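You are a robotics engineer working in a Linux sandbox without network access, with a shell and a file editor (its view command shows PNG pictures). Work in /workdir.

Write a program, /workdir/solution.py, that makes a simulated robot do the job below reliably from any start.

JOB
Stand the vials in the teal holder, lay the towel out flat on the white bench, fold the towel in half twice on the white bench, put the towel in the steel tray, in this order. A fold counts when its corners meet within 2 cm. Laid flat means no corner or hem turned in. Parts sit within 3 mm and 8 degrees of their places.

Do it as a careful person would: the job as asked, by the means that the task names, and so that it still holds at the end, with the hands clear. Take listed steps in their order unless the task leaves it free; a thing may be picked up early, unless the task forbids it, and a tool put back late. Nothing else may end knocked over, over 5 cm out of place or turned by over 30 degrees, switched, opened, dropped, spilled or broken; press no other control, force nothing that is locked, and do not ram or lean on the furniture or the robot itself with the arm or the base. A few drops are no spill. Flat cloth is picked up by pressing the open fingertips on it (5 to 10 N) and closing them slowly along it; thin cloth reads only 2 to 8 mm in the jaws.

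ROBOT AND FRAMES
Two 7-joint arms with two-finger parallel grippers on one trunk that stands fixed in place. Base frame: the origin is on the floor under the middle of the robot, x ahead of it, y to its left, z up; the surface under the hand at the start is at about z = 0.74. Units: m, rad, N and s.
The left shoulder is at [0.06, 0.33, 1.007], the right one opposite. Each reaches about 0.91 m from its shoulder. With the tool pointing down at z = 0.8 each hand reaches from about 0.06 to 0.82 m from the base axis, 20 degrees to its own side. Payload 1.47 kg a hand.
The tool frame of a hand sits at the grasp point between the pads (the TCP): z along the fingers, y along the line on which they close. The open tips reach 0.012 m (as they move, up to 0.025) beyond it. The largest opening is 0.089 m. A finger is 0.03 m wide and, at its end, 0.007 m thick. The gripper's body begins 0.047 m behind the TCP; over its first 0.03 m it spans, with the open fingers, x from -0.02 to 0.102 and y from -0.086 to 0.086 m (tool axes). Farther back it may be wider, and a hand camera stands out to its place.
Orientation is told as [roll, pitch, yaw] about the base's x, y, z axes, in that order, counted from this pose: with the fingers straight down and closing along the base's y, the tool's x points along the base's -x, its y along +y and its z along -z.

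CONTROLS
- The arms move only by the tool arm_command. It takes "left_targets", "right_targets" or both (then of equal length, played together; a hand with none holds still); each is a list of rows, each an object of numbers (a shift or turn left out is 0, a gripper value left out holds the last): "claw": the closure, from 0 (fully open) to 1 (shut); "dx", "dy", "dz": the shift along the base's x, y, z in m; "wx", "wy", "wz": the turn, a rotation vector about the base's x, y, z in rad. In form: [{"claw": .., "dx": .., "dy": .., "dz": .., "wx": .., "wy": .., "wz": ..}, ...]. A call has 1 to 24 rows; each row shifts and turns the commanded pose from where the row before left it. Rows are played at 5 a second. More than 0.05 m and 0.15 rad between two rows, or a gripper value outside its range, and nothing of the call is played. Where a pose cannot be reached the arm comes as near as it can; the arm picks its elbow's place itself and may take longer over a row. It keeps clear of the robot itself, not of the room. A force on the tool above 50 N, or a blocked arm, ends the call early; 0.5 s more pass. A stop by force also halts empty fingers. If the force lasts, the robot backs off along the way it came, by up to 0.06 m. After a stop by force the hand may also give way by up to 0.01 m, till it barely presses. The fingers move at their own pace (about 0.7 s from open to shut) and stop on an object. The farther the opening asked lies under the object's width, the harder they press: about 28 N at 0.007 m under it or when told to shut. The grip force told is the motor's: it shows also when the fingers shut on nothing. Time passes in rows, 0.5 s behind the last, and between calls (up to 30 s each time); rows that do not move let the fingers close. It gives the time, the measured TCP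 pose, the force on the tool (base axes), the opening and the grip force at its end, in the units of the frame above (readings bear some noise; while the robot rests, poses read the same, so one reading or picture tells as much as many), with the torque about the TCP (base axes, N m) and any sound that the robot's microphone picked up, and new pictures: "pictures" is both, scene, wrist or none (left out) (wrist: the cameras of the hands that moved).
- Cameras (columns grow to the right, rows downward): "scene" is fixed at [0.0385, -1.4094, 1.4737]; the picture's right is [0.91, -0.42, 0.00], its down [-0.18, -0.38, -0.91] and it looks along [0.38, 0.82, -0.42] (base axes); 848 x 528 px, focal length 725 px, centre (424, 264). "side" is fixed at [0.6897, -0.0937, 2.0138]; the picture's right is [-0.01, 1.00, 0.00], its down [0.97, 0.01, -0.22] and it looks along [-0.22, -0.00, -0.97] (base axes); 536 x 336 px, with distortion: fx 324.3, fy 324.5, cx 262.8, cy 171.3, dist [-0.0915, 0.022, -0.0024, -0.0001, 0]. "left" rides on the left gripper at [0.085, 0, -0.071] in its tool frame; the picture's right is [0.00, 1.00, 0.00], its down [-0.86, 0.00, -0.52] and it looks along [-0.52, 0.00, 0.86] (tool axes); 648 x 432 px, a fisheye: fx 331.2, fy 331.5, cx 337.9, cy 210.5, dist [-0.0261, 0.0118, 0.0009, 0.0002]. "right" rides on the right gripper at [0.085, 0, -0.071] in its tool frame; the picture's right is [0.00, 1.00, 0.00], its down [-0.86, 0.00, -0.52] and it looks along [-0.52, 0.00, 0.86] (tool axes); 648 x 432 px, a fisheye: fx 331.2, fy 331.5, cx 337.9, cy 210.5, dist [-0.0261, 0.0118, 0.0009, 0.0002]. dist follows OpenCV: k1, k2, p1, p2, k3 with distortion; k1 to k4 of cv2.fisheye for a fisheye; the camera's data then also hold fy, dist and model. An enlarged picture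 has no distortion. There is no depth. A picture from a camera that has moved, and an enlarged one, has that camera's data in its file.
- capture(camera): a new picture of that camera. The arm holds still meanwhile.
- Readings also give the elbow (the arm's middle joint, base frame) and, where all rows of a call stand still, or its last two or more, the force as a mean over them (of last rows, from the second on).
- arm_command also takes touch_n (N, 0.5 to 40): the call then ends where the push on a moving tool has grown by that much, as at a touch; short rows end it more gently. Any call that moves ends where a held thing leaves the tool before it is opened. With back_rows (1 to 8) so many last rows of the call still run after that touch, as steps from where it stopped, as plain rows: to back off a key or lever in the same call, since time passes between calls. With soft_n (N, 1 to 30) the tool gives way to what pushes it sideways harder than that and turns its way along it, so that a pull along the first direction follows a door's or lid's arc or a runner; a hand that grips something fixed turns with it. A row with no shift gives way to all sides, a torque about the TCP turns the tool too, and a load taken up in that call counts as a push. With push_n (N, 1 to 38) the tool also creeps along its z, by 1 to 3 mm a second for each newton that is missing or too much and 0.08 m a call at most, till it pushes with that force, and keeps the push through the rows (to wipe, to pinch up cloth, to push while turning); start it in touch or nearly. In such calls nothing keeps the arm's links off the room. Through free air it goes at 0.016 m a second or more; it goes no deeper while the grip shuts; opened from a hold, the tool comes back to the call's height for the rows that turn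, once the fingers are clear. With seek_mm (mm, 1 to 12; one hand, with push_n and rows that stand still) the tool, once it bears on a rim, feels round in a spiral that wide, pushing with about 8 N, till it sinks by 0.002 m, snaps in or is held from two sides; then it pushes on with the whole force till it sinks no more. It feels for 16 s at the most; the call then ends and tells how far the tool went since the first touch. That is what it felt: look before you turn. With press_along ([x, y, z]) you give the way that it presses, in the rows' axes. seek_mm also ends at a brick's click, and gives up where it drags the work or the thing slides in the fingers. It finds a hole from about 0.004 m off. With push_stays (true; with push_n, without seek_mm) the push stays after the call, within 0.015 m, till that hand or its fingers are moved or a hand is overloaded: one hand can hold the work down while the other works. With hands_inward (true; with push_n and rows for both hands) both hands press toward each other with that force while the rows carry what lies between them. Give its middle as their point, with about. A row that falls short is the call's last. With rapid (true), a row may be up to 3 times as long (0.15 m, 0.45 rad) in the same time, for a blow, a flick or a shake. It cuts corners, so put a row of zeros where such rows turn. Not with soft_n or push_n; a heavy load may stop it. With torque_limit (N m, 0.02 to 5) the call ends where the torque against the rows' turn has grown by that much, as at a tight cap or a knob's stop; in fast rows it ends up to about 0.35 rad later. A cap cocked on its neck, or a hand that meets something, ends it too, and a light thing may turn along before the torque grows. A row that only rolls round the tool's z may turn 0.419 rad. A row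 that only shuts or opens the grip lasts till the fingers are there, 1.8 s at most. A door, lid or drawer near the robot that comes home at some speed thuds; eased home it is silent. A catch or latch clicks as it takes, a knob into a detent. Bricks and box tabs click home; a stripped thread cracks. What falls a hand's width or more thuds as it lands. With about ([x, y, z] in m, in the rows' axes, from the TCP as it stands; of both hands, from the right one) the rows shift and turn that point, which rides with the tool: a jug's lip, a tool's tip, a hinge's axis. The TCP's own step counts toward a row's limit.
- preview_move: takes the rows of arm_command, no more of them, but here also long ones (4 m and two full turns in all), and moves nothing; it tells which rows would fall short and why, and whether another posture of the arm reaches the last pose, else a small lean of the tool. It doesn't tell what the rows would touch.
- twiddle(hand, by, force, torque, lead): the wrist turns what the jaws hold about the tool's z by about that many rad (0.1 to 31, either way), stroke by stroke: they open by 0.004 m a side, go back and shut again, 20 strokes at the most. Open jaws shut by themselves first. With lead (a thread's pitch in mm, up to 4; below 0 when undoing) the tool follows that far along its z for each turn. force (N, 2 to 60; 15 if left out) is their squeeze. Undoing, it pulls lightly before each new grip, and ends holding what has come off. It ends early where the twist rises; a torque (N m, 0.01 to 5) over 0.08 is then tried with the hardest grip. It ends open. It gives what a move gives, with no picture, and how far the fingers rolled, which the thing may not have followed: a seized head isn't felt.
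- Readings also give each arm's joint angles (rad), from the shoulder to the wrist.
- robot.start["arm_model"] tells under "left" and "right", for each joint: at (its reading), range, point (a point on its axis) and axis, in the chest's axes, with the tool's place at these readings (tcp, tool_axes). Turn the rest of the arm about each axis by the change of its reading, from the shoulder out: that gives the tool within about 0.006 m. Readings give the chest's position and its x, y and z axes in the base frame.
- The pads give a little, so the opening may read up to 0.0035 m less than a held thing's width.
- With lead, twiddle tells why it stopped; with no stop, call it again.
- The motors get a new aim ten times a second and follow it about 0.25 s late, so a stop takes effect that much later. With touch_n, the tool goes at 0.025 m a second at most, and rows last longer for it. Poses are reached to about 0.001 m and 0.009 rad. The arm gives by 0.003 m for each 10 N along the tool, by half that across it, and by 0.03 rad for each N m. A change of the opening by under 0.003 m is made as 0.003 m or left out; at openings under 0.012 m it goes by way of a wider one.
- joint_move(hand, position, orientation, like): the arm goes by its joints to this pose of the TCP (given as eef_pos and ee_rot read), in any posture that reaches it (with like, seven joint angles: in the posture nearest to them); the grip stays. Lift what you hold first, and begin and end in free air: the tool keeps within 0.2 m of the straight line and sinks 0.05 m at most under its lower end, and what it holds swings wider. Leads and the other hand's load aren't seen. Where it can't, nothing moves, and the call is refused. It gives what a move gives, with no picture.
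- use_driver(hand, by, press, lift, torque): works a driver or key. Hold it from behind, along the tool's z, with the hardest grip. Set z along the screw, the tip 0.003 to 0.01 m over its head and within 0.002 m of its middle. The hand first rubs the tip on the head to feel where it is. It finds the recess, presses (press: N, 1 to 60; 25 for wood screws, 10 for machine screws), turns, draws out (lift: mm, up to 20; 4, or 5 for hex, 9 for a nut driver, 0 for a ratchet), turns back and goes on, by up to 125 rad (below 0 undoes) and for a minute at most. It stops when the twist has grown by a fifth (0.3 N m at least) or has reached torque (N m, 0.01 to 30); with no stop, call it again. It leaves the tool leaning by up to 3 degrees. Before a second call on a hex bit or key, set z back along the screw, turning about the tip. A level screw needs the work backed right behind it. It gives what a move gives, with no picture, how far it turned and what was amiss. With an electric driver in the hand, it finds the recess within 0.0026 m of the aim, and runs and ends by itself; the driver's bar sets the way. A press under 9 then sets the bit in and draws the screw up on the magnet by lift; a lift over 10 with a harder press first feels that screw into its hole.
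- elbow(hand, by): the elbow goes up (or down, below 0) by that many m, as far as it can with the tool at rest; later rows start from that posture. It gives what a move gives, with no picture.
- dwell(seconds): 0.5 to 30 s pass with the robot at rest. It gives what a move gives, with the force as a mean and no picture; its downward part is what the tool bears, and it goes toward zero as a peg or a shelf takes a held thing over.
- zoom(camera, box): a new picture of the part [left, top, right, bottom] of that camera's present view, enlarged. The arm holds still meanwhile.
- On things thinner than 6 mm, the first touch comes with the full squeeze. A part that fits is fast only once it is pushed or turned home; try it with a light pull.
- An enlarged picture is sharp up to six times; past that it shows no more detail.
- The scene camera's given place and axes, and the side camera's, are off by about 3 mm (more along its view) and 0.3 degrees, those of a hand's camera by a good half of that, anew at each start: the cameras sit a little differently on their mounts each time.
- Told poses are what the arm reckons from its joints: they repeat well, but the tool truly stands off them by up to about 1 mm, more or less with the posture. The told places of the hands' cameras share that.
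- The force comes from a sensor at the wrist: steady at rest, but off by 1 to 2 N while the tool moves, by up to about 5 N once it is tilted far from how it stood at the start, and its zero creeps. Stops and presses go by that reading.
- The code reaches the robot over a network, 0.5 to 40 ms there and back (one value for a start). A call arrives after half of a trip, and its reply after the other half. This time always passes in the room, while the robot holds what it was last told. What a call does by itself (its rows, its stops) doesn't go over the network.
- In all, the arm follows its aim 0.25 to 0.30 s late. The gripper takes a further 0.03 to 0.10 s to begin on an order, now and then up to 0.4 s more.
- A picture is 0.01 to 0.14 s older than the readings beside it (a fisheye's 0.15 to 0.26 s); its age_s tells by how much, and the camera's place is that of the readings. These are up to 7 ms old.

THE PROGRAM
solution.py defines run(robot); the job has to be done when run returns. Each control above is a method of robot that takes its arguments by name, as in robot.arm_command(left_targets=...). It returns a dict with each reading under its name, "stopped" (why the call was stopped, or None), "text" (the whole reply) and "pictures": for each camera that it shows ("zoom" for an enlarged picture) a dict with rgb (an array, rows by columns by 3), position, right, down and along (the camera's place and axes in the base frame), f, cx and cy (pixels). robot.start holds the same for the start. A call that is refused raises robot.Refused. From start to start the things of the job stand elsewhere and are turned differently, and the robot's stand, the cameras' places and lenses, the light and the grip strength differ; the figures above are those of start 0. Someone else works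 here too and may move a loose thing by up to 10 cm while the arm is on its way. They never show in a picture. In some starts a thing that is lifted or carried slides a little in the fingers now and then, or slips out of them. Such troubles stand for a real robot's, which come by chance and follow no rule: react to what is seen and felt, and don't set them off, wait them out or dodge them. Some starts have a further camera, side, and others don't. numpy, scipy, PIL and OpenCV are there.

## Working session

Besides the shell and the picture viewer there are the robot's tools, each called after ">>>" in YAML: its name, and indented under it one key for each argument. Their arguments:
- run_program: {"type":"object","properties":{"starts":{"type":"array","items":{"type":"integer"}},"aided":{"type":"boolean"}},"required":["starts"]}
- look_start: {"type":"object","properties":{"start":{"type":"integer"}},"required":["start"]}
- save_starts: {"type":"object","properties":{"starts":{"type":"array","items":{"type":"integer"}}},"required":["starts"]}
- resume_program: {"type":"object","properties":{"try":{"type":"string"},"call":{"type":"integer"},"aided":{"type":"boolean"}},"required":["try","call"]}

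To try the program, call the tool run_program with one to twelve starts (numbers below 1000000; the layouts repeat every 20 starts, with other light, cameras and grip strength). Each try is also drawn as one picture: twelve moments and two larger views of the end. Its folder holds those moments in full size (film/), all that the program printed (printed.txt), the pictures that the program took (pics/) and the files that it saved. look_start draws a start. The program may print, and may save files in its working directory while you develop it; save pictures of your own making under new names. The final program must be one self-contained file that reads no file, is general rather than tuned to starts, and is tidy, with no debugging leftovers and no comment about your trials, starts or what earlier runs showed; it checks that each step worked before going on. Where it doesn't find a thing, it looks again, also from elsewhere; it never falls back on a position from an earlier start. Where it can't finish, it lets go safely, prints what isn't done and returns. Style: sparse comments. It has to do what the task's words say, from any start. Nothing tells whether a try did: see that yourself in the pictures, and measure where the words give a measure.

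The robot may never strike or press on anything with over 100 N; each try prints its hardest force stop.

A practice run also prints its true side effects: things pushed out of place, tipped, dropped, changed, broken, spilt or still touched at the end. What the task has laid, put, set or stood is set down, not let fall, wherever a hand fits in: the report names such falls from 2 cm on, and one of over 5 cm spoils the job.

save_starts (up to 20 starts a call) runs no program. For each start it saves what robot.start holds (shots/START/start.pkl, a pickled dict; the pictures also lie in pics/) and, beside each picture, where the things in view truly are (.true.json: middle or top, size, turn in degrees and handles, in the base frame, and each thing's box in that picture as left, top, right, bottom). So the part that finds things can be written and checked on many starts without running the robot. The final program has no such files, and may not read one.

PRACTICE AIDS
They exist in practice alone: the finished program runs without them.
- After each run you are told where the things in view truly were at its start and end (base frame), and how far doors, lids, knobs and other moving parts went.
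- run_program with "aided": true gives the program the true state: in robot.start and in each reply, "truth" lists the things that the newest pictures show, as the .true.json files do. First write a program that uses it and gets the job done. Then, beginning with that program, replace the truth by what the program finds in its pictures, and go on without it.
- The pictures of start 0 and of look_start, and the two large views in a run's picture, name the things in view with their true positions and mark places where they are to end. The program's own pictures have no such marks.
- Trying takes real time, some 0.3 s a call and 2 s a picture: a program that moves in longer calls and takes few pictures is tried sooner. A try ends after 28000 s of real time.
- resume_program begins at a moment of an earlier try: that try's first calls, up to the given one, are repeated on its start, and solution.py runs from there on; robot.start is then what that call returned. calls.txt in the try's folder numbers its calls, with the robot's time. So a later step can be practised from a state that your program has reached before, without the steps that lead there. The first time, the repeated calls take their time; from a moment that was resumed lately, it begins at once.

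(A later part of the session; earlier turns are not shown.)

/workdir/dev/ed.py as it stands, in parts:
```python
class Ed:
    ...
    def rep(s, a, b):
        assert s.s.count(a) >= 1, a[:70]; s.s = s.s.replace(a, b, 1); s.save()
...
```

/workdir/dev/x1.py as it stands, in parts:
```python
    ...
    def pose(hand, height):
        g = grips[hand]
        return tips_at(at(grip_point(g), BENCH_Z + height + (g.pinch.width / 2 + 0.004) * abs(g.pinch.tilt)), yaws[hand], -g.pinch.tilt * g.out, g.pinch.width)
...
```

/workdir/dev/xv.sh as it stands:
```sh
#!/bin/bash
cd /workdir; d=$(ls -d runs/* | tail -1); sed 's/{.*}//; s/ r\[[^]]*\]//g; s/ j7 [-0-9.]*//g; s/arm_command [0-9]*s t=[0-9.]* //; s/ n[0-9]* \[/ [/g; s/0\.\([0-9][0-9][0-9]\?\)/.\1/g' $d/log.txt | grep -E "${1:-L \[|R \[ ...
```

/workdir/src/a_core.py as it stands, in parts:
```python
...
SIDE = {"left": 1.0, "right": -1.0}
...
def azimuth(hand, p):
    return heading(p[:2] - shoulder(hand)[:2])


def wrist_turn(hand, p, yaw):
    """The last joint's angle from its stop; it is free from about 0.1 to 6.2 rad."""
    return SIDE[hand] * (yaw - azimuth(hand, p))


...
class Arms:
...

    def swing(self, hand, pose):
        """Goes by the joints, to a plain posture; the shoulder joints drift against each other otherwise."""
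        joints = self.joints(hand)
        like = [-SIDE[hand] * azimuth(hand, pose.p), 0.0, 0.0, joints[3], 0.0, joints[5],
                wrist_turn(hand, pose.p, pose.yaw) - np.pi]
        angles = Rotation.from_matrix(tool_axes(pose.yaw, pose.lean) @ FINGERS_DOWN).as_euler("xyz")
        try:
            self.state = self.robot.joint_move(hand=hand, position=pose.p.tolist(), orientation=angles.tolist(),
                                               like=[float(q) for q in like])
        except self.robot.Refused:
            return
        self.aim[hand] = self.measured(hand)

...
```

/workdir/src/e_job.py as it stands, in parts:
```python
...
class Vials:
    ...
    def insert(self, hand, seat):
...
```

```bash
cd /workdir && d=$(ls -d runs/057*|head -1); ls $d; sed 's/{.*}//; s/ j7 [-0-9.]*//g; s/arm_command [0-9]*s t=[0-9.]* //; s/0\.\([0-9][0-9][0-9]\?\)/.\1/g' $d/log.txt | cut -c1-230; grep '#' runs/060*/log.txt | head -40 | cut -c1-200
```

```text
calls.txt
film
film.png
log.txt
p001_scene.pkl
p003_left.pkl
p004_right.pkl
p005_zoom.pkl
p009_zoom.pkl
p014_zoom.pkl
p017_left.pkl
p018_right.pkl
p020_right.pkl
p035_zoom.pkl
p038_zoom.pkl
p039_zoom.pkl
p041_zoom.pkl
p043_zoom.pkl
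p044_zoom.pkl
p046_zoom.pkl
p050_zoom.pkl
p058_left.pkl
p059_right.pkl
p060_zoom.pkl
pics
printed.txt
solution.py
1 capture 1s  [[.682,.087,.751],[.669,.089,.764],[.673,.094,.742],[.676,.095,.745]] open .27 top .764
2 L n2 [.5793,.1498,1.1403] r[0.0,0.0,-1.57] F[0.2,-0.3,-0.3] w.0155 g0 R n2 [.5799,-.1498,1.1398] r[-0.0,-0.0,1.57] F[-0.3,-0.2,-0.3] w.0145 g0 
3 capture 2s  [[.682,.087,.751],[.669,.089,.764],[.673,.094,.742],[.676,.095,.745]] open .27 top .764
4 capture 2s  [[.682,.087,.751],[.669,.089,.764],[.673,.094,.742],[.676,.095,.745]] open .27 top .764
  # cloth share .256 whole 1 ragged .002 sides [.178 .182 .184 .184] missing [.005 .001 .009 .008] quad [[.491, -.08], [.669, -.083], [.681, .098], [.497, .104]]
  #   TRUE n4 open .27 top .764 [[.682, .087, .751], [.669, .089, .764], [.673, .094, .742], [.676, .095, .745]] d [4, 12, 15, 18, 21, 23]
5 zoom 1s  [[.682,.087,.751],[.669,.089,.764],[.673,.094,.742],[.676,.095,.745]] open .27 top .764
  #   TRUE n5 open .27 top .764 [[.682, .087, .751], [.669, .089, .764], [.673, .094, .742], [.676, .095, .745]] d [4, 12, 15, 18, 21, 23]
6 L n9 [.6709,.0829,.7949] r[0.0,0.0,-1.57] F[0.0,-0.3,0.0] w.0000 g22 
7 L n7 [.6721,.0835,.7685] r[0.0,0.0,-1.57] F[-1.3,0.4,6.0] w.0000 g22 
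8 L n3 [.6704,.0839,.8243] r[0.0,0.0,-1.57] F[-0.1,-0.3,0.1] w.0000 g23 
9 zoom 1s  [[.683,.087,.749],[.67,.089,.761],[.673,.095,.743],[.676,.095,.745]] open .27 top .761
  #   TRUE n9 open .27 top .761 [[.683, .087, .749], [.67, .089, .761], [.673, .095, .743], [.676, .095, .745]] d [4, 11, 14, 18, 18, 19]
10 L n2 [.6702,.0842,.7945] r[0.0,0.0,-1.57] F[-0.2,0.3,0.0] w.0000 g23 
11 L n7 [.6726,.0841,.7686] r[0.0,-.01,-1.56] F[-0.9,0.0,5.6] w.0000 g23 
12 dwell 31s t=242.6 L n0 [.6726,.0841,.7685] r[0.0,-.01,-1.56] F[-1.0,-0.1,5.6] w.0000 g23 R n0 [.5798,-.1497,1.14] r[-0.0,-0.0,1.57] F[-0.3,-0.3,-0.3] w.0145 g0 
13 L n3 [.671,.0846,.8233] r[-0.0,-0.0,-1.56] F[0.0,-0.1,-0.2] w.0000 g23 
14 zoom 1s  [[.683,.087,.748],[.67,.09,.76],[.673,.095,.743],[.677,.095,.746]] open .27 top .76
  #   TRUE n14 open .27 top .760 [[.683, .087, .748], [.67, .09, .76], [.673, .095, .743], [.677, .095, .746]] d [5, 10, 14, 16, 18, 18]
15 L n1 [.6711,.0846,.8576] r[-.01,-0.0,-1.56] F[0.1,0.1,-1.3] w.0000 g22 
16 L n8 [.5856,.16,1.1385] r[-0.0,-0.0,-1.56] F[0.1,0.2,-0.5] w.0160 g0 R n8 [.5858,-.141,1.1402] r[-0.0,-0.0,1.57] F[-0.3,-0.3,-0.3] w.0145 g0 
17 capture 2s  [[.683,.087,.748],[.67,.09,.76],[.673,.095,.743],[.677,.095,.746]] open .27 top .76
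18 capture 2s  [[.683,.087,.748],[.67,.09,.76],[.673,.095,.743],[.677,.095,.746]] open .27 top .76
  # cloth share .259 whole 1 ragged .002 sides [.185 .179 .184 .182] missing [.006 .005 .003 .007] quad [[.498, .106], [.492, -.079], [.671, -.083], [.68, .101]]
  #   TRUE n18 open .27 top .760 [[.683, .087, .748], [.67, .09, .76], [.673, .095, .743], [.677, .095, .746]] d [5, 10, 14, 16, 18, 18]
19 R n9 [.4925,-.063,.8523] r[-.14,-0.0,1.54] F[-0.1,-0.1,-0.2] w.0345 g0 
20 capture 1s  [[.683,.087,.748],[.67,.09,.76],[.673,.095,.743],[.677,.095,.746]] open .27 top .76
  # take right [ .4917 -.0787] [ .4933 -.0768] -4.74 [ .1399 -.0044]
21 R n5 [.4953,-.0614,.7676] r[-.14,0.0,1.54] F[-0.5,-1.1,2.4] w.0345 g0 
22 R n1 [.4955,-.0614,.7676] r[-.14,0.0,1.54] F[-1.9,-2.4,7.7] w.0345 g1 
23 R n1 [.4956,-.0598,.767] r[-.14,-0.0,1.54] F[-1.8,-0.7,6.8] w.0208 g1 
24 R n1 [.4964,-.0588,.7683] r[-.15,0.0,1.54] F[-1.5,0.1,6.9] w.0132 g6 
25 R n1 [.4968,-.0582,.7695] r[-.15,-.01,1.54] F[-0.6,0.6,8.7] w.0067 g9 
26 R n4 [.4948,-.0607,.7963] r[-.14,-0.0,1.54] F[-0.1,0.1,-0.4] w.0025 g28 
  # widths [.0025]
27 R n3 [.4952,-.0597,.7746] r[-.14,-0.0,1.54] F[-0.9,0.4,3.9] w.0025 g28 
28 R n4 [.4999,-.0552,.7674] r[-.14,0.0,1.54] F[-1.1,-0.5,2.7] w.0345 g0 
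29 R n1 [.4999,-.0553,.7674] r[-.14,0.0,1.54] F[-1.3,-0.8,5.7] w.0345 g1 
30 R n1 [.5008,-.055,.7675] r[-.15,-0.0,1.54] F[0.1,0.0,4.7] w.0208 g0 
31 R n1 [.501,-.0552,.768] r[-.15,0.0,1.54] F[0.7,0.3,5.0] w.0115 g2 
32 R n1 [.5013,-.0543,.7683] r[-.14,0.0,1.54] F[-0.9,0.3,7.3] w.0065 g15 
33 R n4 [.4997,-.0559,.7977] r[-.14,0.0,1.54] F[3.9,0.0,0.7] w.0045 g28 
  # widths [.0045]
34 R n3 [.5138,-.0543,.8082] r[-.49,-.19,1.59] F[1.1,0.7,-0.1] w.0045 g28 
35 zoom 2s  [[.671,.078,.749],[.659,.08,.76],[.662,.085,.743],[.665,.086,.745]] open .23 top .799
  #   TRUE n35 open .23 top .799 [[.671, .078, .749], [.659, .08, .76], [.662, .085, .743], [.665, .086, .745]] d [4, 11, 13, 16, 17, 18]
36 L n9 [.4759,.0807,.9007] r[0.8,-.01,-1.99] F[0.0,0.1,-0.2] w.0595 g0 
37 L n5 [.4889,-.0163,.7868] r[0.8,0.0,-2.15] F[-0.3,3.9,1.0] w.0605 g0 
38 zoom 1s  [[.671,.078,.749],[.658,.08,.76],[.661,.085,.742],[.664,.086,.745]] open .22 top .799
  #   TRUE n38 open .22 top .799 [[.671, .078, .749], [.658, .08, .76], [.661, .085, .742], [.664, .086, .745]] d [4, 11, 14, 17, 17, 19]
39 zoom 3s  [[.671,.078,.749],[.658,.08,.76],[.661,.085,.742],[.665,.086,.745]] open .22 top .799
  #   TRUE n39 open .22 top .799 [[.671, .078, .749], [.658, .08, .76], [.661, .085, .742], [.665, .086, .745]] d [5, 11, 14, 17, 18, 19]
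40 L n15 [.5347,.0098,.783] r[0.8,-0.0,-2.1] F[-0.3,-0.3,-0.4] w.0600 g0 
41 zoom 2s  [[.674,.077,.751],[.66,.079,.762],[.665,.085,.743],[.668,.085,.745]] open .19 top .799
  #   TRUE n41 open .19 top .799 [[.674, .077, .751], [.66, .079, .762], [.665, .085, .743], [.668, .085, .745]] d [4, 12, 14, 18, 20, 21]
42 L n14 [.5288,.0784,.783] r[0.8,0.0,-1.98] F[-0.3,-0.5,-0.3] w.0595 g0 R n14 [.4988,-.0557,.779] r[-.49,-0.0,1.54] F[-3.1,0.8,-2.6] w.0040 g28 
43 zoom 1s  [[.674,.077,.751],[.66,.079,.761],[.665,.085,.743],[.668,.086,.745]] open .23 top .779
  #   TRUE n43 open .23 top .779 [[.674, .077, .751], [.66, .079, .761], [.665, .085, .743], [.668, .086, .745]] d [4, 12, 14, 17, 19, 20]
44 zoom 3s  [[.673,.077,.751],[.66,.079,.761],[.665,.085,.743],[.668,.086,.745]] open .23 top .779
  #   TRUE n44 open .23 top .779 [[.673, .077, .751], [.66, .079, .761], [.665, .085, .743], [.668, .086, .745]] d [4, 12, 14, 17, 19, 20]
45 L n6 [.5077,.0867,.7663] r[.81,-0.0,-1.98] F[0.6,-0.5,3.9] w.0047 g27 
46 zoom 1s  [[.67,.082,.75],[.657,.083,.761],[.661,.089,.742],[.664,.09,.745]] open .24 top .773
  #   TRUE n46 open .24 top .773 [[.67, .082, .75], [.657, .083, .761], [.661, .089, .742], [.664, .09, .745]] d [4, 11, 14, 17, 19, 20]
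47 L n24 [.5245,.0864,.8271] r[.54,-.27,-1.77] F[-0.2,-0.2,-0.8] w.0045 g28 R n24 [.5201,-.0587,.8456] r[-.41,0.0,1.53] F[-0.9,0.5,-0.5] w.0040 g27  !! left hand out of reach,approached as far as the arm can: row 5 (row 5: joint 3
48 L n24 [.525,.0869,.8286] r[.54,-.27,-1.77] F[-0.1,0.0,-0.6] w.0045 g28 R n24 [.5287,-.0579,.8653] r[-.36,0.0,1.54] F[-0.2,0.1,-0.8] w.0040 g28  !! left hand out of reach,approached as far as the arm can: row 1 (row 1: joint 3,7
49 L n19 [.5242,.0728,.8324] r[.55,-.29,-1.78] F[0.5,-5.2,0.1] w.0045 g28 R n19 [.5269,-.0777,.8714] r[-.34,0.0,1.54] F[-0.2,5.7,-1.4] w.0040 g28  !! left hand out of reach,approached as far as the arm can: row 1 (row 1: joint 3,7
  # carry False
50 zoom 1s  [[.634,.057,.747],[.623,.06,.759],[.624,.065,.743],[.627,.065,.745]] open .15 top .865
  #   TRUE n50 open .15 top .865 [[.634, .057, .747], [.623, .06, .759], [.624, .065, .743], [.627, .065, .745]] d [4, 11, 13, 15, 17, 17]
51 L n24 [.5317,.0347,.8404] r[.57,-.34,-1.78] F[1.0,-8.2,0.9] w.0045 g28 R n24 [.5396,-.1172,.8814] r[-0.3,-0.0,1.55] F[0.0,8.4,-0.7] w.0040 g28  !! left hand out of reach,approached as far as the arm can: row 3 (row 3: joint 3,7
52 L n24 [.5256,.001,.8398] r[.56,-.35,-1.78] F[1.8,-15.0,1.5] w.0045 g28 R n24 [.532,-.1557,.8759] r[-0.3,-.01,1.55] F[-1.7,14.8,-2.4] w.0040 g28  !! left hand out of reach,approached as far as the arm can: row 3 (row 3: joint 3,
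53 L n24 [.4555,-.3345,.7911] r[.41,-.35,-1.63] F[0.4,-5.0,8.9] w.0047 g28 R n24 [.4555,-.4862,.7937] r[-0.4,-.01,1.57] F[-0.6,9.7,2.0] w.0040 g28 
54 L n1 [.4449,-.3349,.7883] r[.44,-.35,-1.63] F[2.1,-7.1,10.6] w.0053 g28 R n1 [.443,-.4859,.7874] r[-.42,0.0,1.57] F[-0.5,9.8,2.4] w.0040 g28 
  # carry True
55 L n6 [.4428,-.3279,.8823] r[.42,-.33,-1.62] F[-0.1,0.1,-0.1] w.0295 g0 R n6 [.4429,-.4919,.8974] r[-.42,.01,1.56] F[-0.2,0.1,-0.3] w.0295 g0 
56 L n10 [.452,-.0717,1.1416] r[0.0,0.0,-1.57] F[0.4,-0.2,-0.4] w.0155 g0 R n10 [.5291,-.4588,1.1389] r[-0.0,.01,1.56] F[0.0,-0.2,-0.1] w.0155 g0 
57 joint_move 4s t=311.7 L n0 [.4512,-.071,1.1406] r[0.0,-0.0,-1.57] F[0.1,-0.3,-0.2] w.0155 g0 R n0 [.5288,-.4585,1.1391] r[-0.0,.01,1.56] F[-0.3,-0.2,-0.3] w.0155 g0 
58 capture 2s  [[0.6,-.325,.772],[.592,-.322,.784],[.585,-.334,.743],[.591,-.335,.752]] open .22 top .79
59 capture 1s  [[0.6,-.325,.772],[.592,-.322,.784],[.585,-.334,.743],[.591,-.335,.752]] open .22 top .79
  # cloth share .230 whole 1 ragged .011 sides [.197 .152 .171 .164] missing [.004 .003 .001 .001] quad [[.609, -.315], [.414, -.343], [.435, -.493], [.606, -.48]]
  #   TRUE n59 open .22 top .790 [[0.6, -.325, .772], [.592, -.322, .784], [.585, -.334, .743], [.591, -.335, .752]] d [11, 15, 24, 34, 35, 43]
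60 zoom 1s  [[0.6,-.325,.772],[.592,-.322,.784],[.585,-.334,.743],[.591,-.335,.752]] open .22 top .79
  #   TRUE n60 open .22 top .790 [[0.6, -.325, .772], [.592, -.322, .784], [.585, -.334, .743], [.591, -.335, .752]] d [11, 15, 24, 34, 35, 43]
runs/060_start1/log.txt:  # mode 2
runs/060_start1/log.txt:  # park [ 0.35  0.3  -0.03  1.16  0.01  1.68  1.9 ] el [0.19 0.28 1.27] F [0.2 0.  0.3] [-0.3  0.   0.4] R7 1.782
runs/060_start1/log.txt:  # ready [ 0.36 -0.06  0.09  2.52 -1.21  0.06  2.87] el [0.09 0.31 1.3 ] F [ 0.8 -0.7  0. ] [-1.3  0.8  0.1] R7 1.443
runs/060_start1/log.txt:  # entry [-1.82 -0.56  2.4   2.37 -0.6  -0.38  2.48] el [0.14 0.16 1.23] F [-2.   2.2  0. ] [ 1.3 -2.1 -0.3] R7 1.445
runs/060_start1/log.txt:  # end [-1.88 -0.59  2.31  2.5  -0.52 -0.5   2.43] el [0.16 0.16 1.23] F [ 0.2 -0.9 -0.2] [-0.6  0.3  0.1] R7 1.691
runs/060_start1/log.txt:  # carry 0 [-2.72 -0.32  3.06  2.4  -0.95 -0.15  2.67] el [0.19 0.28 1.27] F [ 0.3 -0.8 -0.2] [-0.5  0.1 -0.3] R7 1.852
runs/060_start1/log.txt:  # carry 0 [-2.74 -0.32  3.08  2.4  -0.94 -0.14  2.66] el [0.19 0.28 1.27] F [ 0.4 -0.4  0. ] [-0.6  0.1  0.2] R7 1.885
runs/060_start1/log.txt:  # carry 0 [-2.73 -0.32  3.08  2.4  -0.92 -0.14  2.66] el [0.19 0.28 1.27] F [ 0.4 -0.5  0.1] [-0.5  0.1 -0.1] R7 1.866
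runs/060_start1/log.txt:  # carry 0 [-2.69 -0.32  3.05  2.38 -0.91 -0.15  2.67] el [0.19 0.27 1.27] F [ 0.3 -0.2  0. ] [-0.6  0.   0. ] R7 1.826
runs/060_start1/log.txt:  # carry 0 [-2.67 -0.32  3.05  2.38 -0.9  -0.14  2.68] el [0.19 0.27 1.27] F [ 0.5 -0.8 -0.1] [-0.2  0.1  0.1] R7 1.796
runs/060_start1/log.txt:  # park [ 0.3   0.38 -0.02  1.04  0.    1.72  1.85] el [0.21 0.28 1.26] F [-0.4 -0.4  0.2] [-0.1 -0.2  0. ] R7 1.876
runs/060_start1/log.txt:  # ready [ 1.55  0.18 -0.98  2.46  0.34 -0.05  1.51] el [0.11 0.25 1.29] F [ 0.2 -0.8  0.1] [-1.2  0.2  0. ] R7 1.686
runs/060_start1/log.txt:  # entry [ 0.76  0.55 -0.09  2.23  0.22 -0.28  1.51] el [0.21 0.2  1.23] F [-2.7  1.6 -0.1] [ 1.9 -1.8  0.1] R7 1.686
runs/060_start1/log.txt:  # end [ 0.56  0.53 -0.04  2.34  0.23 -0.38  1.51] el [0.23 0.23 1.23] F [ 0.5 -0.7 -0.1] [-0.2  0.2  0. ] R7 1.915
runs/060_start1/log.txt:  # carry 1 [0.01 0.38 0.38 2.03 0.29 0.51 1.69] el [0.21 0.31 1.26] F [ 0.1 -0.7  0. ] [ 0.1  0.1 -0.3] R7 2.058
runs/060_start1/log.txt:  # carry 1 [0.03 0.42 0.33 1.46 0.21 1.16 1.82] el [0.22 0.31 1.25] F [ 0.  -0.2  0.4] [0.  0.2 0.3] R7 1.962
runs/060_start1/log.txt:  # carry 1 [0.65 0.87 0.33 0.92 0.01 0.83 2.37] el [0.25 0.16 1.16] F [ 0.  -0.5  0.2] [ 0.4 -0.1  0.1] R7 1.314
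runs/060_start1/log.txt:  # carry 1 [0.56 1.12 0.41 0.87 0.05 0.31 2.1 ] el [0.29 0.16 1.09] F [ 0.5 -0.4 -0.1] [ 0.  -0.2  0. ] R7 1.293
runs/060_start1/log.txt:  # carry 1 [ 0.82  1.01  0.11  0.95 -0.04  0.79  2.46] el [0.24 0.12 1.12] F [ 0.3 -0.6 -0.2] [ 0.1 -0.1 -0.2] R7 1.222
runs/060_start1/log.txt:  # park [ 0.26  0.18  0.01  1.31 -0.    1.64  1.84] el [0.16 0.3  1.29] F [ 0.2 -0.5  0.6] [ 0.  -0.4  0.1] R7 1.97
runs/060_start1/log.txt:  # ready [-0.18 -0.22  0.68  2.75 -0.33 -0.08  2.09] el [0.04 0.29 1.3 ] F [ 0.3 -0.7  0. ] [-1.1  0.4  0.1] R7 1.756
runs/060_start1/log.txt:  # entry [-1.78 -0.52  2.35  2.5  -0.52 -0.45  2.35] el [0.13 0.16 1.24] F [-2.2  2.3 -0.6] [ 1.1 -2.5  0. ] R7 1.745
runs/060_start1/log.txt:  # end [-1.9  -0.56  2.29  2.61 -0.47 -0.59  2.32] el [0.16 0.17 1.24] F [ 0.2 -1.  -0.2] [-0.3 -0.2 -0.1] R7 2.066
runs/060_start1/log.txt:  # carry 0 [-2.7  -0.27  2.93  2.46 -1.12 -0.22  2.77] el [0.18 0.28 1.27] F [ 0.5 -0.8  0.1] [-0.4 -0.1 -0.2] R7 2.161
runs/060_start1/log.txt:  # carry 0 [-2.76 -0.27  3.    2.46 -1.14 -0.2   2.78] el [0.18 0.29 1.28] F [ 0.4 -0.6 -0.1] [-0.4  0.1 -0.4] R7 2.147
runs/060_start1/log.txt:  # carry 0 [-2.74 -0.26  2.99  2.46 -1.13 -0.2   2.79] el [0.18 0.29 1.28] F [ 0.4 -0.8 -0.2] [-0.1  0.1  0. ] R7 2.121
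runs/060_start1/log.txt:  # carry 0 [-2.76 -0.26  3.01  2.45 -1.13 -0.19  2.79] el [0.18 0.29 1.28] F [ 0.4 -0.5  0.1] [-0.1 -0.1 -0.3] R7 2.073
runs/060_start1/log.txt:  # carry 0 [-2.8  -0.26  3.08  2.45 -1.12 -0.17  2.8 ] el [0.18 0.29 1.28] F [ 0.4 -0.7 -0.2] [ 0.1 -0.2 -0.2] R7 2.044
runs/060_start1/log.txt:  # park [ 0.35  0.33 -0.02  1.12  0.01  1.7   1.9 ] el [0.2  0.28 1.27] F [ 0.2 -0.4  0.4] [ 0.  -0.3  0.1] R7 1.887
runs/060_start1/log.txt:  # ready [ 0.44 -0.04  0.02  2.5  -1.2   0.07  2.86] el [0.1  0.31 1.3 ] F [ 1.  -0.7  0.2] [-0.8  0.   0.1] R7 1.637
runs/060_start1/log.txt:  # entry [ 1.38  0.62 -0.83  2.32 -0.76 -0.4   2.66] el [0.14 0.14 1.23] F [-1.8  1.4  0.3] [ 2.1 -2.  -0.1] R7 1.641
runs/060_start1/log.txt:  # end [ 1.3   0.64 -0.89  2.46 -0.62 -0.51  2.56] el [0.15 0.15 1.22] F [ 0.3 -0.6  0.1] [-0.2  0.3  0.1] R7 1.946
runs/060_start1/log.txt:  # carry 1 [-0.67  0.47  1.11  2.24 -0.34  0.42  2.19] el [0.21 0.39 1.26] F [ 0.3 -0.3  0.3] [ 0.4 -0.1 -0.4] R7 2.133
runs/060_start1/log.txt:  # carry 1 [-0.69  0.5   1.25  1.73 -0.19  1.07  2.13] el [0.21 0.39 1.26] F [ 0.1 -0.5  0. ] [ 0.6 -0.2  0.4] R7 1.998
runs/060_start1/log.txt:  # carry 1 [ 0.66  0.94  0.81  0.87 -0.52  1.12  2.8 ] el [0.24 0.14 1.15] F [-0.1 -0.6  0.6] [ 0.5  0.  -0.1] R7 1.328
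runs/060_start1/log.txt:  # carry 1 [ 0.57  1.11  0.81  0.81 -0.59  0.84  2.65] el [0.27 0.15 1.11] F [ 0.  -0.4  0. ] [ 0.7 -0.3  0.4] R7 1.192
runs/060_start1/log.txt:  # carry 1 [ 0.69  0.93  0.65  1.25 -0.75  0.76  3.05] el [0.24 0.14 1.15] F [ 0.2 -0.7  0.2] [ 0.3 -0.1 -0.5] R7 1.264
runs/060_start10/log.txt:  # mode 2
runs/060_start10/log.txt:  # park [ 0.34  0.3  -0.01  1.16  0.    1.69  1.9 ] el [0.19 0.29 1.27] F [ 0.4 -0.1  0.1] [-0.4  0.2 -0.1] R7 1.773
runs/060_start10/log.txt:  # ready [ 0.37 -0.05  0.08  2.52 -1.21  0.06  2.86] el [0.09 0.31 1.3 ] F [ 0.9  0.1 -0.3] [ 0.2 -0.4 -0.8] R7 1.436
```

```bash
cd /workdir && for d in runs/060*; do echo $d; grep -E '# (mode|ready|entry|end)' $d/log.txt | cut -c1-130; done; cat dev/ik.py | head -60
```

```text
runs/060_start1
  # mode 2
  # ready [ 0.36 -0.06  0.09  2.52 -1.21  0.06  2.87] el [0.09 0.31 1.3 ] F [ 0.8 -0.7  0. ] [-1.3  0.8  0.1] R7 1.443
  # entry [-1.82 -0.56  2.4   2.37 -0.6  -0.38  2.48] el [0.14 0.16 1.23] F [-2.   2.2  0. ] [ 1.3 -2.1 -0.3] R7 1.445
  # end [-1.88 -0.59  2.31  2.5  -0.52 -0.5   2.43] el [0.16 0.16 1.23] F [ 0.2 -0.9 -0.2] [-0.6  0.3  0.1] R7 1.691
  # ready [ 1.55  0.18 -0.98  2.46  0.34 -0.05  1.51] el [0.11 0.25 1.29] F [ 0.2 -0.8  0.1] [-1.2  0.2  0. ] R7 1.686
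  # entry [ 0.76  0.55 -0.09  2.23  0.22 -0.28  1.51] el [0.21 0.2  1.23] F [-2.7  1.6 -0.1] [ 1.9 -1.8  0.1] R7 1.686
  # end [ 0.56  0.53 -0.04  2.34  0.23 -0.38  1.51] el [0.23 0.23 1.23] F [ 0.5 -0.7 -0.1] [-0.2  0.2  0. ] R7 1.915
  # ready [-0.18 -0.22  0.68  2.75 -0.33 -0.08  2.09] el [0.04 0.29 1.3 ] F [ 0.3 -0.7  0. ] [-1.1  0.4  0.1] R7 1.756
  # entry [-1.78 -0.52  2.35  2.5  -0.52 -0.45  2.35] el [0.13 0.16 1.24] F [-2.2  2.3 -0.6] [ 1.1 -2.5  0. ] R7 1.745
  # end [-1.9  -0.56  2.29  2.61 -0.47 -0.59  2.32] el [0.16 0.17 1.24] F [ 0.2 -1.  -0.2] [-0.3 -0.2 -0.1] R7 2.066
  # ready [ 0.44 -0.04  0.02  2.5  -1.2   0.07  2.86] el [0.1  0.31 1.3 ] F [ 1.  -0.7  0.2] [-0.8  0.   0.1] R7 1.637
  # entry [ 1.38  0.62 -0.83  2.32 -0.76 -0.4   2.66] el [0.14 0.14 1.23] F [-1.8  1.4  0.3] [ 2.1 -2.  -0.1] R7 1.641
  # end [ 1.3   0.64 -0.89  2.46 -0.62 -0.51  2.56] el [0.15 0.15 1.22] F [ 0.3 -0.6  0.1] [-0.2  0.3  0.1] R7 1.946
runs/060_start10
  # mode 2
  # ready [ 0.37 -0.05  0.08  2.52 -1.21  0.06  2.86] el [0.09 0.31 1.3 ] F [ 0.9  0.1 -0.3] [ 0.2 -0.4 -0.8] R7 1.436
  # entry [-1.82 -0.56  2.41  2.37 -0.57 -0.38  2.45] el [0.14 0.15 1.23] F [-1.2  2.1 -1.3] [ 2.2 -2.2  0.5] R7 1.438
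  # end [-1.89 -0.59  2.33  2.5  -0.5  -0.5   2.41] el [0.16 0.16 1.23] F [ 0.5  0.5 -0.1] [ 0.1 -0.3 -0.8] R7 1.67
  # ready [ 1.55  0.18 -0.99  2.46  0.32 -0.05  1.52] el [0.1  0.25 1.29] F [ 0.6  0.2 -0.3] [ 0.2 -0.3 -1.1] R7 1.662
  # entry [ 0.76  0.55 -0.09  2.23  0.2  -0.28  1.53] el [0.21 0.2  1.23] F [-1.7  2.4 -0.5] [ 2.8 -2.1 -0.9] R7 1.667
  # end [ 0.56  0.53 -0.05  2.34  0.21 -0.38  1.52] el [0.22 0.23 1.23] F [ 0.  -0.4 -0.7] [ 0.2 -0.1 -0.7] R7 1.885
  # ready [-0.2  -0.22  0.7   2.75 -0.3  -0.08  2.07] el [0.04 0.29 1.3 ] F [0.7 0.2 0. ] [ 0.2 -0.3 -1. ] R7 1.772
  # entry [-1.78 -0.51  2.35  2.5  -0.52 -0.45  2.35] el [0.13 0.17 1.24] F [-2.   2.5 -0.2] [ 2.6 -2.8 -1.1] R7 1.772
  # end [-1.9  -0.56  2.29  2.61 -0.47 -0.58  2.32] el [0.16 0.17 1.24] F [0.8 0.8 0. ] [ 0.3 -0.5 -0.6] R7 2.07
  # ready [ 0.46 -0.04  0.    2.5  -1.2   0.07  2.86] el [0.1  0.31 1.3 ] F [-0.6 -0.4  0. ] [-0.2 -0.2 -1. ] R7 1.62
  # entry [ 1.36  0.61 -0.82  2.31 -0.78 -0.39  2.68] el [0.14 0.14 1.23] F [-1.7  2.3 -1.2] [ 1.9 -2.  -0.2] R7 1.623
  # end [ 1.31  0.64 -0.89  2.46 -0.6  -0.5   2.54] el [0.15 0.15 1.22] F [ 0.9  0.3 -0.4] [-0.4  0.3 -0.8] R7 1.939
runs/060_start14
  # mode 1
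  # ready [ 0.84 -0.02 -0.13  2.74  0.41 -0.39  1.34] el [0.1 0.3 1.3] F [ 1.8  2.2 -1.2] [-0.2 -0.1 -0.1] R7 1.473
  # entry [ 0.74  0.51  0.01  2.48  0.15 -0.65  1.53] el [0.2  0.2  1.24] F [-0.2  2.3 -1.8] [ 1.1 -0.9 -0.1] R7 1.473
  # end [ 0.51  0.55  0.02  2.58  0.03 -0.79  1.56] el [0.23 0.23 1.23] F [ 1.3  1.7 -1.4] [-0.2 -0.2  0. ] R7 1.735
  # ready [ 0.85  0.12 -0.41  2.57 -0.22 -0.35  1.78] el [0.13 0.28 1.29] F [ 1.6  1.8 -1.2] [-0.2 -0.2 -0.2] R7 1.403
  # entry [ 0.8   0.61 -0.25  2.3  -0.22 -0.57  1.84] el [0.21 0.19 1.22] F [ 0.   2.3 -1.9] [ 1.1 -1.1  0.4] R7 1.405
  # end [ 0.63  0.63 -0.27  2.38 -0.28 -0.68  1.85] el [0.24 0.22 1.21] F [ 1.6  1.8 -0.9] [0.  0.1 0. ] R7 1.574
  # ready [ 0.38 -0.13  0.17  2.87  0.07 -0.4   1.56] el [0.07 0.32 1.3 ] F [ 1.5  1.7 -1.3] [ 0.1  0.  -0.2] R7 1.492
  # entry [ 0.53  0.48  0.19  2.59  0.16 -0.74  1.43] el [0.21 0.23 1.24] F [-1.8  2.4 -0.7] [ 2.9 -1.1  0.4] R7 1.494
  # end [ 0.29  0.52  0.15  2.68 -0.   -0.85  1.46] el [0.24 0.27 1.24] F [ 1.4  1.9 -1.4] [ 0.2 -0.3 -0.1] R7 1.716
  # ready [ 0.64 -0.    0.06  2.72  0.39 -0.39  1.35] el [0.1 0.3 1.3] F [ 1.7  1.5 -1.3] [ 0.1 -0.5  0.2] R7 1.651
  # entry [ 0.73  0.53  0.04  2.45  0.17 -0.65  1.51] el [0.2  0.2  1.23] F [-1.8  3.5  2.2] [ 3.3 -2.3 -3.3] R7 1.655
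  # end [ 0.52  0.55  0.    2.56  0.04 -0.76  1.56] el [0.23 0.23 1.23] F [ 1.5  1.7 -1.3] [ 0.2 -0.3  0.2] R7 1.963
runs/060_start2
  # mode 0
  # ready [ 1.31  0.04 -0.44  2.65  0.95 -0.44  1.06] el [0.1  0.28 1.3 ] F [-0.6  0.7 -0.3] [ 0.  -0.2  0. ] R7 1.457
  # entry [ 1.05  0.54 -0.27  2.48  0.18 -0.63  1.72] el [0.17 0.17 1.23] F [-1.6  1.5 -1.2] [ 1.  -1.2  0.8] R7 1.457
  # end [ 0.91  0.56 -0.3   2.57  0.16 -0.74  1.78] el [0.2  0.18 1.23] F [-0.3  0.6 -0.2] [-0.2 -0.3  0. ] R7 1.698
  # ready [ 1.23  0.15 -0.6   2.55  0.44 -0.33  1.41] el [0.12 0.26 1.29] F [ 0.1  0.5 -0.1] [-0.3 -0.3  0.2] R7 1.377
  # entry [ 0.86  0.6  -0.22  2.31  0.02 -0.55  1.74] el [0.2  0.18 1.22] F [-3.6  1.7  2.3] [ 2.9 -1.5 -2.6] R7 1.379
  # end [ 0.74  0.62 -0.26  2.4   0.03 -0.65  1.78] el [0.23 0.2  1.22] F [-0.2  0.4 -0.1] [ 0.  -0.2  0.1] R7 1.546
  # ready [ 0.45 -0.08  0.35  2.79  0.78 -0.44  1.18] el [0.08 0.3  1.3 ] F [-0.1  0.5 -0.2] [ 0.1 -0.2  0.1] R7 1.796
  # entry [ 0.48  0.51  0.34  2.56  0.42 -0.77  1.31] el [0.22 0.23 1.24] F [-2.3  1.4  0.4] [ 1.8 -1.4 -0.4] R7 1.799
  # end [ 0.29  0.55  0.3   2.65  0.33 -0.87  1.38] el [0.24 0.26 1.23] F [-0.4  0.5 -0.3] [-0.2 -0.2  0. ] R7 2.121
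  # ready [ 1.33  0.06 -0.47  2.62  0.94 -0.43  1.07] el [0.1  0.27 1.3 ] F [-0.2  0.7 -0.2] [ 0.  -0.1  0.1] R7 1.587
  # entry [ 1.04  0.55 -0.25  2.44  0.21 -0.61  1.7 ] el [0.17 0.17 1.23] F [-1.7  0.7 -1.5] [ 1.3 -0.4  1.3] R7 1.574
  # end [ 0.89  0.57 -0.27  2.55  0.16 -0.73  1.77] el [0.2  0.18 1.23] F [-0.3  0.4 -0.2] [-0.3  0.1  0.2] R7 1.885
runs/060_start3
  # mode 0
  # ready [ 1.32  0.04 -0.45  2.65  0.94 -0.44  1.07] el [0.1  0.28 1.3 ] F [ 0.9 -0.3  0. ] [ 0.7 -0.1  0. ] R7 1.484
  # entry [ 1.05  0.54 -0.26  2.47  0.2  -0.62  1.71] el [0.17 0.17 1.23] F [-0.9  0.9 -0.8] [ 2.  -1.   0.5] R7 1.484
  # end [ 0.89  0.56 -0.28  2.58  0.16 -0.74  1.77] el [0.2  0.18 1.23] F [0.6 0.  0. ] [ 0.4 -0.1  0.1] R7 1.74
  # ready [ 1.18  0.15 -0.55  2.55  0.45 -0.34  1.41] el [0.12 0.26 1.29] F [ 0.8 -0.1 -0.2] [1.  0.1 0.2] R7 1.391
  # entry [ 0.85  0.6  -0.21  2.31  0.05 -0.54  1.71] el [0.2  0.18 1.22] F [-0.5  1.  -0.5] [ 2.3 -0.7  0.4] R7 1.393
  # end [ 0.74  0.62 -0.26  2.39  0.04 -0.64  1.77] el [0.23 0.2  1.21] F [ 0.7  0.  -0.1] [0.4 0.1 0.1] R7 1.574
  # ready [ 0.4  -0.09  0.38  2.8   0.74 -0.43  1.22] el [0.07 0.3  1.3 ] F [ 0.3 -0.1  0. ] [0.9 0.1 0.4] R7 1.485
  # entry [ 0.46  0.52  0.37  2.56  0.45 -0.77  1.28] el [0.22 0.23 1.24] F [-0.7  0.9 -0.9] [ 2.1 -0.9  1. ] R7 1.487
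  # end [ 0.27  0.55  0.33  2.65  0.34 -0.88  1.37] el [0.24 0.26 1.23] F [ 0.5 -0.2 -0.1] [ 0.6  0.2 -0.1] R7 1.71
  # ready [ 1.23  0.06 -0.36  2.62  0.96 -0.43  1.05] el [0.1  0.27 1.3 ] F [ 0.1 -0.1  0.3] [0.6 0.  0.1] R7 1.649
  # entry [ 0.96  0.54 -0.15  2.44  0.28 -0.62  1.61] el [0.18 0.18 1.23] F [-3.2  1.4  3.4] [ 4.4 -0.8 -3.1] R7 1.655
  # end [ 0.81  0.56 -0.18  2.55  0.23 -0.74  1.69] el [0.2  0.19 1.23] F [ 0.6 -0.2  0. ] [0.6 0.3 0. ] R7 1.958
runs/060_start7
  # mode 1
  # ready [ 0.59 -0.03  0.1   2.74  0.35 -0.39  1.38] el [0.09 0.3  1.3 ] F [ 0.6  0.  -0.1] [ 0.5  0.2 -0.1] R7 1.541
  # entry [ 0.62  0.52  0.16  2.47  0.23 -0.67  1.42] el [0.21 0.21 1.23] F [-1.4  1.6 -1.3] [ 2.4 -0.7  0.3] R7 1.541
  # end [ 0.41  0.55  0.12  2.58  0.08 -0.78  1.48] el [0.24 0.24 1.23] F [ 0.8 -0.3 -0.1] [ 0.6  0.3 -0.4] R7 1.822
  # ready [ 0.76  0.12 -0.32  2.57 -0.19 -0.34  1.74] el [0.13 0.28 1.29] F [ 0.6  0.2 -0.7] [ 0.7 -0.2 -0.5] R7 1.482
  # entry [ 0.8   0.61 -0.24  2.3  -0.21 -0.57  1.82] el [0.21 0.19 1.22] F [-0.9  0.7 -1.5] [ 1.8 -0.7  0.3] R7 1.482
  # end [ 0.62  0.63 -0.27  2.38 -0.3  -0.68  1.84] el [0.24 0.22 1.21] F [ 0.8 -0.1 -0.6] [ 0.6  0.1 -0.4] R7 1.651
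  # ready [ 0.41 -0.12  0.14  2.87  0.06 -0.4   1.56] el [0.07 0.32 1.3 ] F [ 0.6 -0.2 -0.4] [ 0.6 -0.1 -0.4] R7 1.578
  # entry [ 0.53  0.48  0.18  2.59  0.15 -0.73  1.43] el [0.21 0.23 1.24] F [-0.8  1.3 -1.2] [ 2.  -0.8  0.4] R7 1.581
  # end [ 0.3   0.52  0.15  2.68  0.01 -0.85  1.46] el [0.24 0.27 1.24] F [ 0.6 -0.1 -0.4] [ 0.5 -0.2 -0.7] R7 1.819
  # ready [ 0.61 -0.    0.09  2.72  0.38 -0.38  1.35] el [0.1 0.3 1.3] F [ 0.5  0.1 -0.6] [ 0.4  0.1 -0.2] R7 1.375
  # entry [ 0.64  0.54  0.15  2.45  0.24 -0.65  1.41] el [0.21 0.21 1.23] F [-1.9  1.3 -0.8] [ 2.3 -0.8 -0.4] R7 1.377
  # end [ 0.42  0.55  0.12  2.56  0.08 -0.77  1.48] el [0.24 0.24 1.23] F [ 0.7  0.2 -0.6] [ 0.5  0.2 -0.5] R7 1.573
import pickle, numpy as np, glob
exec(open('/workdir/src/a_core.py').read())
from scipy.optimize import least_squares
S = pickle.load(open('/workdir/shots/0/start.pkl', 'rb')); M = S['arm_model']; CH = np.array(S['chest position'])
for m in M.values():
    if isinstance(m, dict): m['joints'] = [dict(zip(('at', 'range', 'point', 'axis'), v)) for v in zip(m['at'], m['range'], m['point'], m['axis'])]
def fk(h, q):
    m = M[h]; R = np.eye(3); t = np.zeros(3); pts = []
    for j, a in zip(m['joints'], q):
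        p = np.array(j['point']); pts.append(R @ p + t + CH)
        r = Rotation.from_rotvec(np.array(j['axis']) * (a - j['at'])).as_matrix()
        t = t + R @ (p - r @ p); R = R @ r
    T = np.array(m['tool_axes']); T = T.T if TR else T
    return R @ np.array(m['tcp']) + t + CH, R @ T, pts
TR = True
def ik(h, pose, q0=None, free7=True):
    m = M[h]; lo, hi = np.array([j['range'] for j in m['joints']]).T.astype(float)
    if free7: lo[6], hi[6] = -9, 9
    if q0 is None: q0 = np.array([-SIDE[h] * azimuth(h, pose.p), 0, 0, 1.9, 0, 1.2, wrist_turn(h, pose.p, pose.yaw) - np.pi])
    q0 = np.clip(q0, lo + 1e-3, hi - 1e-3); A = tool_axes(pose.yaw, pose.lean)
    def f(q):
        p, R, _ = fk(h, q); return np.r_[(p - pose.p) * 3, Rotation.from_matrix(R @ A.T).as_rotvec(), 0.003 * (q - q0)]
    r = least_squares(f, q0, bounds=(lo, hi)); return r.x, np.linalg.norm(r.fun[:6])
if __name__ == '__main__':
    print([j['range'] for j in M['left']['joints']])
    for x in (0.35, 0.40, 0.45, 0.52):
        for phi in (0, -0.4):
            out = []
            for y in (-0.04, 0.08):
                p = at((x, y), .745); yaw = yaw_for('left', p, across(along(phi))); q = None
                for l in np.linspace(0, .92, 7): q, e = ik('left', tips_at(p, yaw, l * along(phi)), q)
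                out.append((q.round(1).tolist(), round(e, 3)))
            print(x, phi, *out)
```

```bash
cd /workdir && cp src/f_towel.py old/f_towel_059.py && cat dev/ed.py && python3 - <<'E'
import sys; sys.path.insert(0,'dev')
from ed import Ed
e=Ed('src/a_core.py')
e.rep('''    def swing(self, hand, pose):
        """Goes by the joints, to a plain posture; the shoulder joints drift against each other otherwise."""
        joints = self.joints(hand)
        like = [-SIDE[hand] * azimuth(hand, pose.p), 0.0, 0.0, joints[3], 0.0, joints[5],
                wrist_turn(hand, pose.p, pose.yaw) - np.pi]
''','''    def swing(self, hand, pose, bends=None):
        """Goes by the joints, to a plain posture; the shoulder joints drift against each other otherwise."""
        upper, elbow, wrist = bends or (0.0, *self.joints(hand)[3:6:2])
        like = [-SIDE[hand] * azimuth(hand, pose.p), upper, 0.0, elbow, 0.0, wrist, wrist_turn(hand, pose.p, pose.yaw) - np.pi]
''')
E
sed -n 1,40p dev/mock.py
```

```text
class Ed:
    def __init__(s, p): s.p = '/workdir/' + p; s.s = open(s.p).read()
    def rep(s, a, b):
        assert s.s.count(a) >= 1, a[:70]; s.s = s.s.replace(a, b, 1); s.save()
    def between(s, a, b, new):
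        i = s.s.index(a); j = s.s.index(b, i) if b else len(s.s); s.s = s.s[:i] + new + s.s[j:]; s.save()
    def save(s): open(s.p, 'w').write(s.s)
# kinematic mock with a painted towel, for catching crashes
import sys, pickle, os; sys.path.insert(0, '/workdir'); os.chdir('/tmp')
from solution import *
import solution as S
class Mock:
    class Refused(Exception): pass
    def __init__(s, n, drop=None):
        s.start = pickle.load(open('/workdir/shots/%d/start.pkl' % n, 'rb')); s.s = {k: v for k, v in s.start.items() if k not in ('pictures', 'truth')}
        s.o = np.array({0: (0, 0), 1: (0, .1), 4: (.1, 0), 11: (.15, .05), 19: (.05, .15)}[n]); s.n = 0; s.drop = drop
        s.shape = np.array([[.423, .067], [.6, .195], [.496, .336], [.42, .19]]) + s.o; s.stage = 0; s.high = False; s.maxlean = 0
    def reply(s): return dict(s.s, stopped=None, text='', pictures={})
    def dwell(s, **k): return s.reply()
    def joint_move(s, hand, position, orientation, like):
        s.s[hand + '_eef_pos'] = position; s.s[hand + '_ee_rot'] = orientation; s.s[hand + '_joint angles'] = list(like); return s.reply()
    def arm_command(s, **k):
        s.n += 1
        for h in HANDS:
            rows = k.get(h + '_targets', []); assert len(rows) <= 24
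            for r in rows:
                d = np.array([r['dx'], r['dy'], r['dz']]); w = np.array([r['wx'], r['wy'], r['wz']])
                assert norm(d) <= .05 and (norm(w) <= .15 or norm(d) < 1e-9), (d, w)
                p0 = np.array(s.s[h + '_eef_pos']); p = p0 + d; s.s[h + '_eef_pos'] = p.tolist()
                s.s[h + '_ee_rot'] = (Rotation.from_rotvec(w) * Rotation.from_euler('xyz', s.s[h + '_ee_rot'])).as_euler('xyz').tolist()
                j = list(s.s[h + '_joint angles']); j[6] += SIDE[h] * (w[2] - azimuth(h, p) + azimuth(h, p0)); s.s[h + '_joint angles'] = j
                if 'claw' in r:
                    was = s.s[h + '_grip_width']; s.s[h + '_grip_width'] = max(0.004, (1 - r['claw']) * .089)
                    if was < .005 and r['claw'] < 1 and s.high and p[2] < .8: s.next(); s.high = False
                if s.s[h + '_grip_width'] == .004 and p[2] > .85: s.high = True
                s.s[h + '_force'] = [0, 0, 8.0 * (p[2] < .769)]
        if s.drop and s.n >= s.drop and s.high: s.s['left_grip_width'] = 0.0; s.drop = None; s.stage = -1
        return s.reply()
    def next(s):
        s.stage += 1; c = np.array([max(.5, .4 + s.o[0]), s.o[1] - .08]); R = lambda c, a, b: Box(c, along(0.02), np.array([a, b])).corners()
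        s.shape = [c + np.array([[-.15, -.15], [.04, -.04], [.15, .15], [-.04, .04]]), c + np.array([[.13, -.24], [.13, .24], [-.14, 0]]), R(c, .179, .179), R(s.t.strip_place()[0], .179, .09), R(c, .09, .09), R(s.o + [.427, -.415], .09, .09)][min(s.stage, 5)]
    def capture(s, camera):
        p = dict(s.start['pictures'][camera])
        if camera in HANDS:
            R = Rotation.from_euler('xyz', s.s[camera + '_ee_rot']).as_matrix() @ FINGERS_DOWN
            p.update(position=s.s[camera + '_eef_pos'] + R @ [.085, 0, -.071], right=R @ [0, 1, 0], down=R @ unit([-.86, 0, -.52]), along=R @ unit([-.52, 0, .86]))
            v = View(p); im = np.full((432, 648, 3), 200, np.uint8)
```

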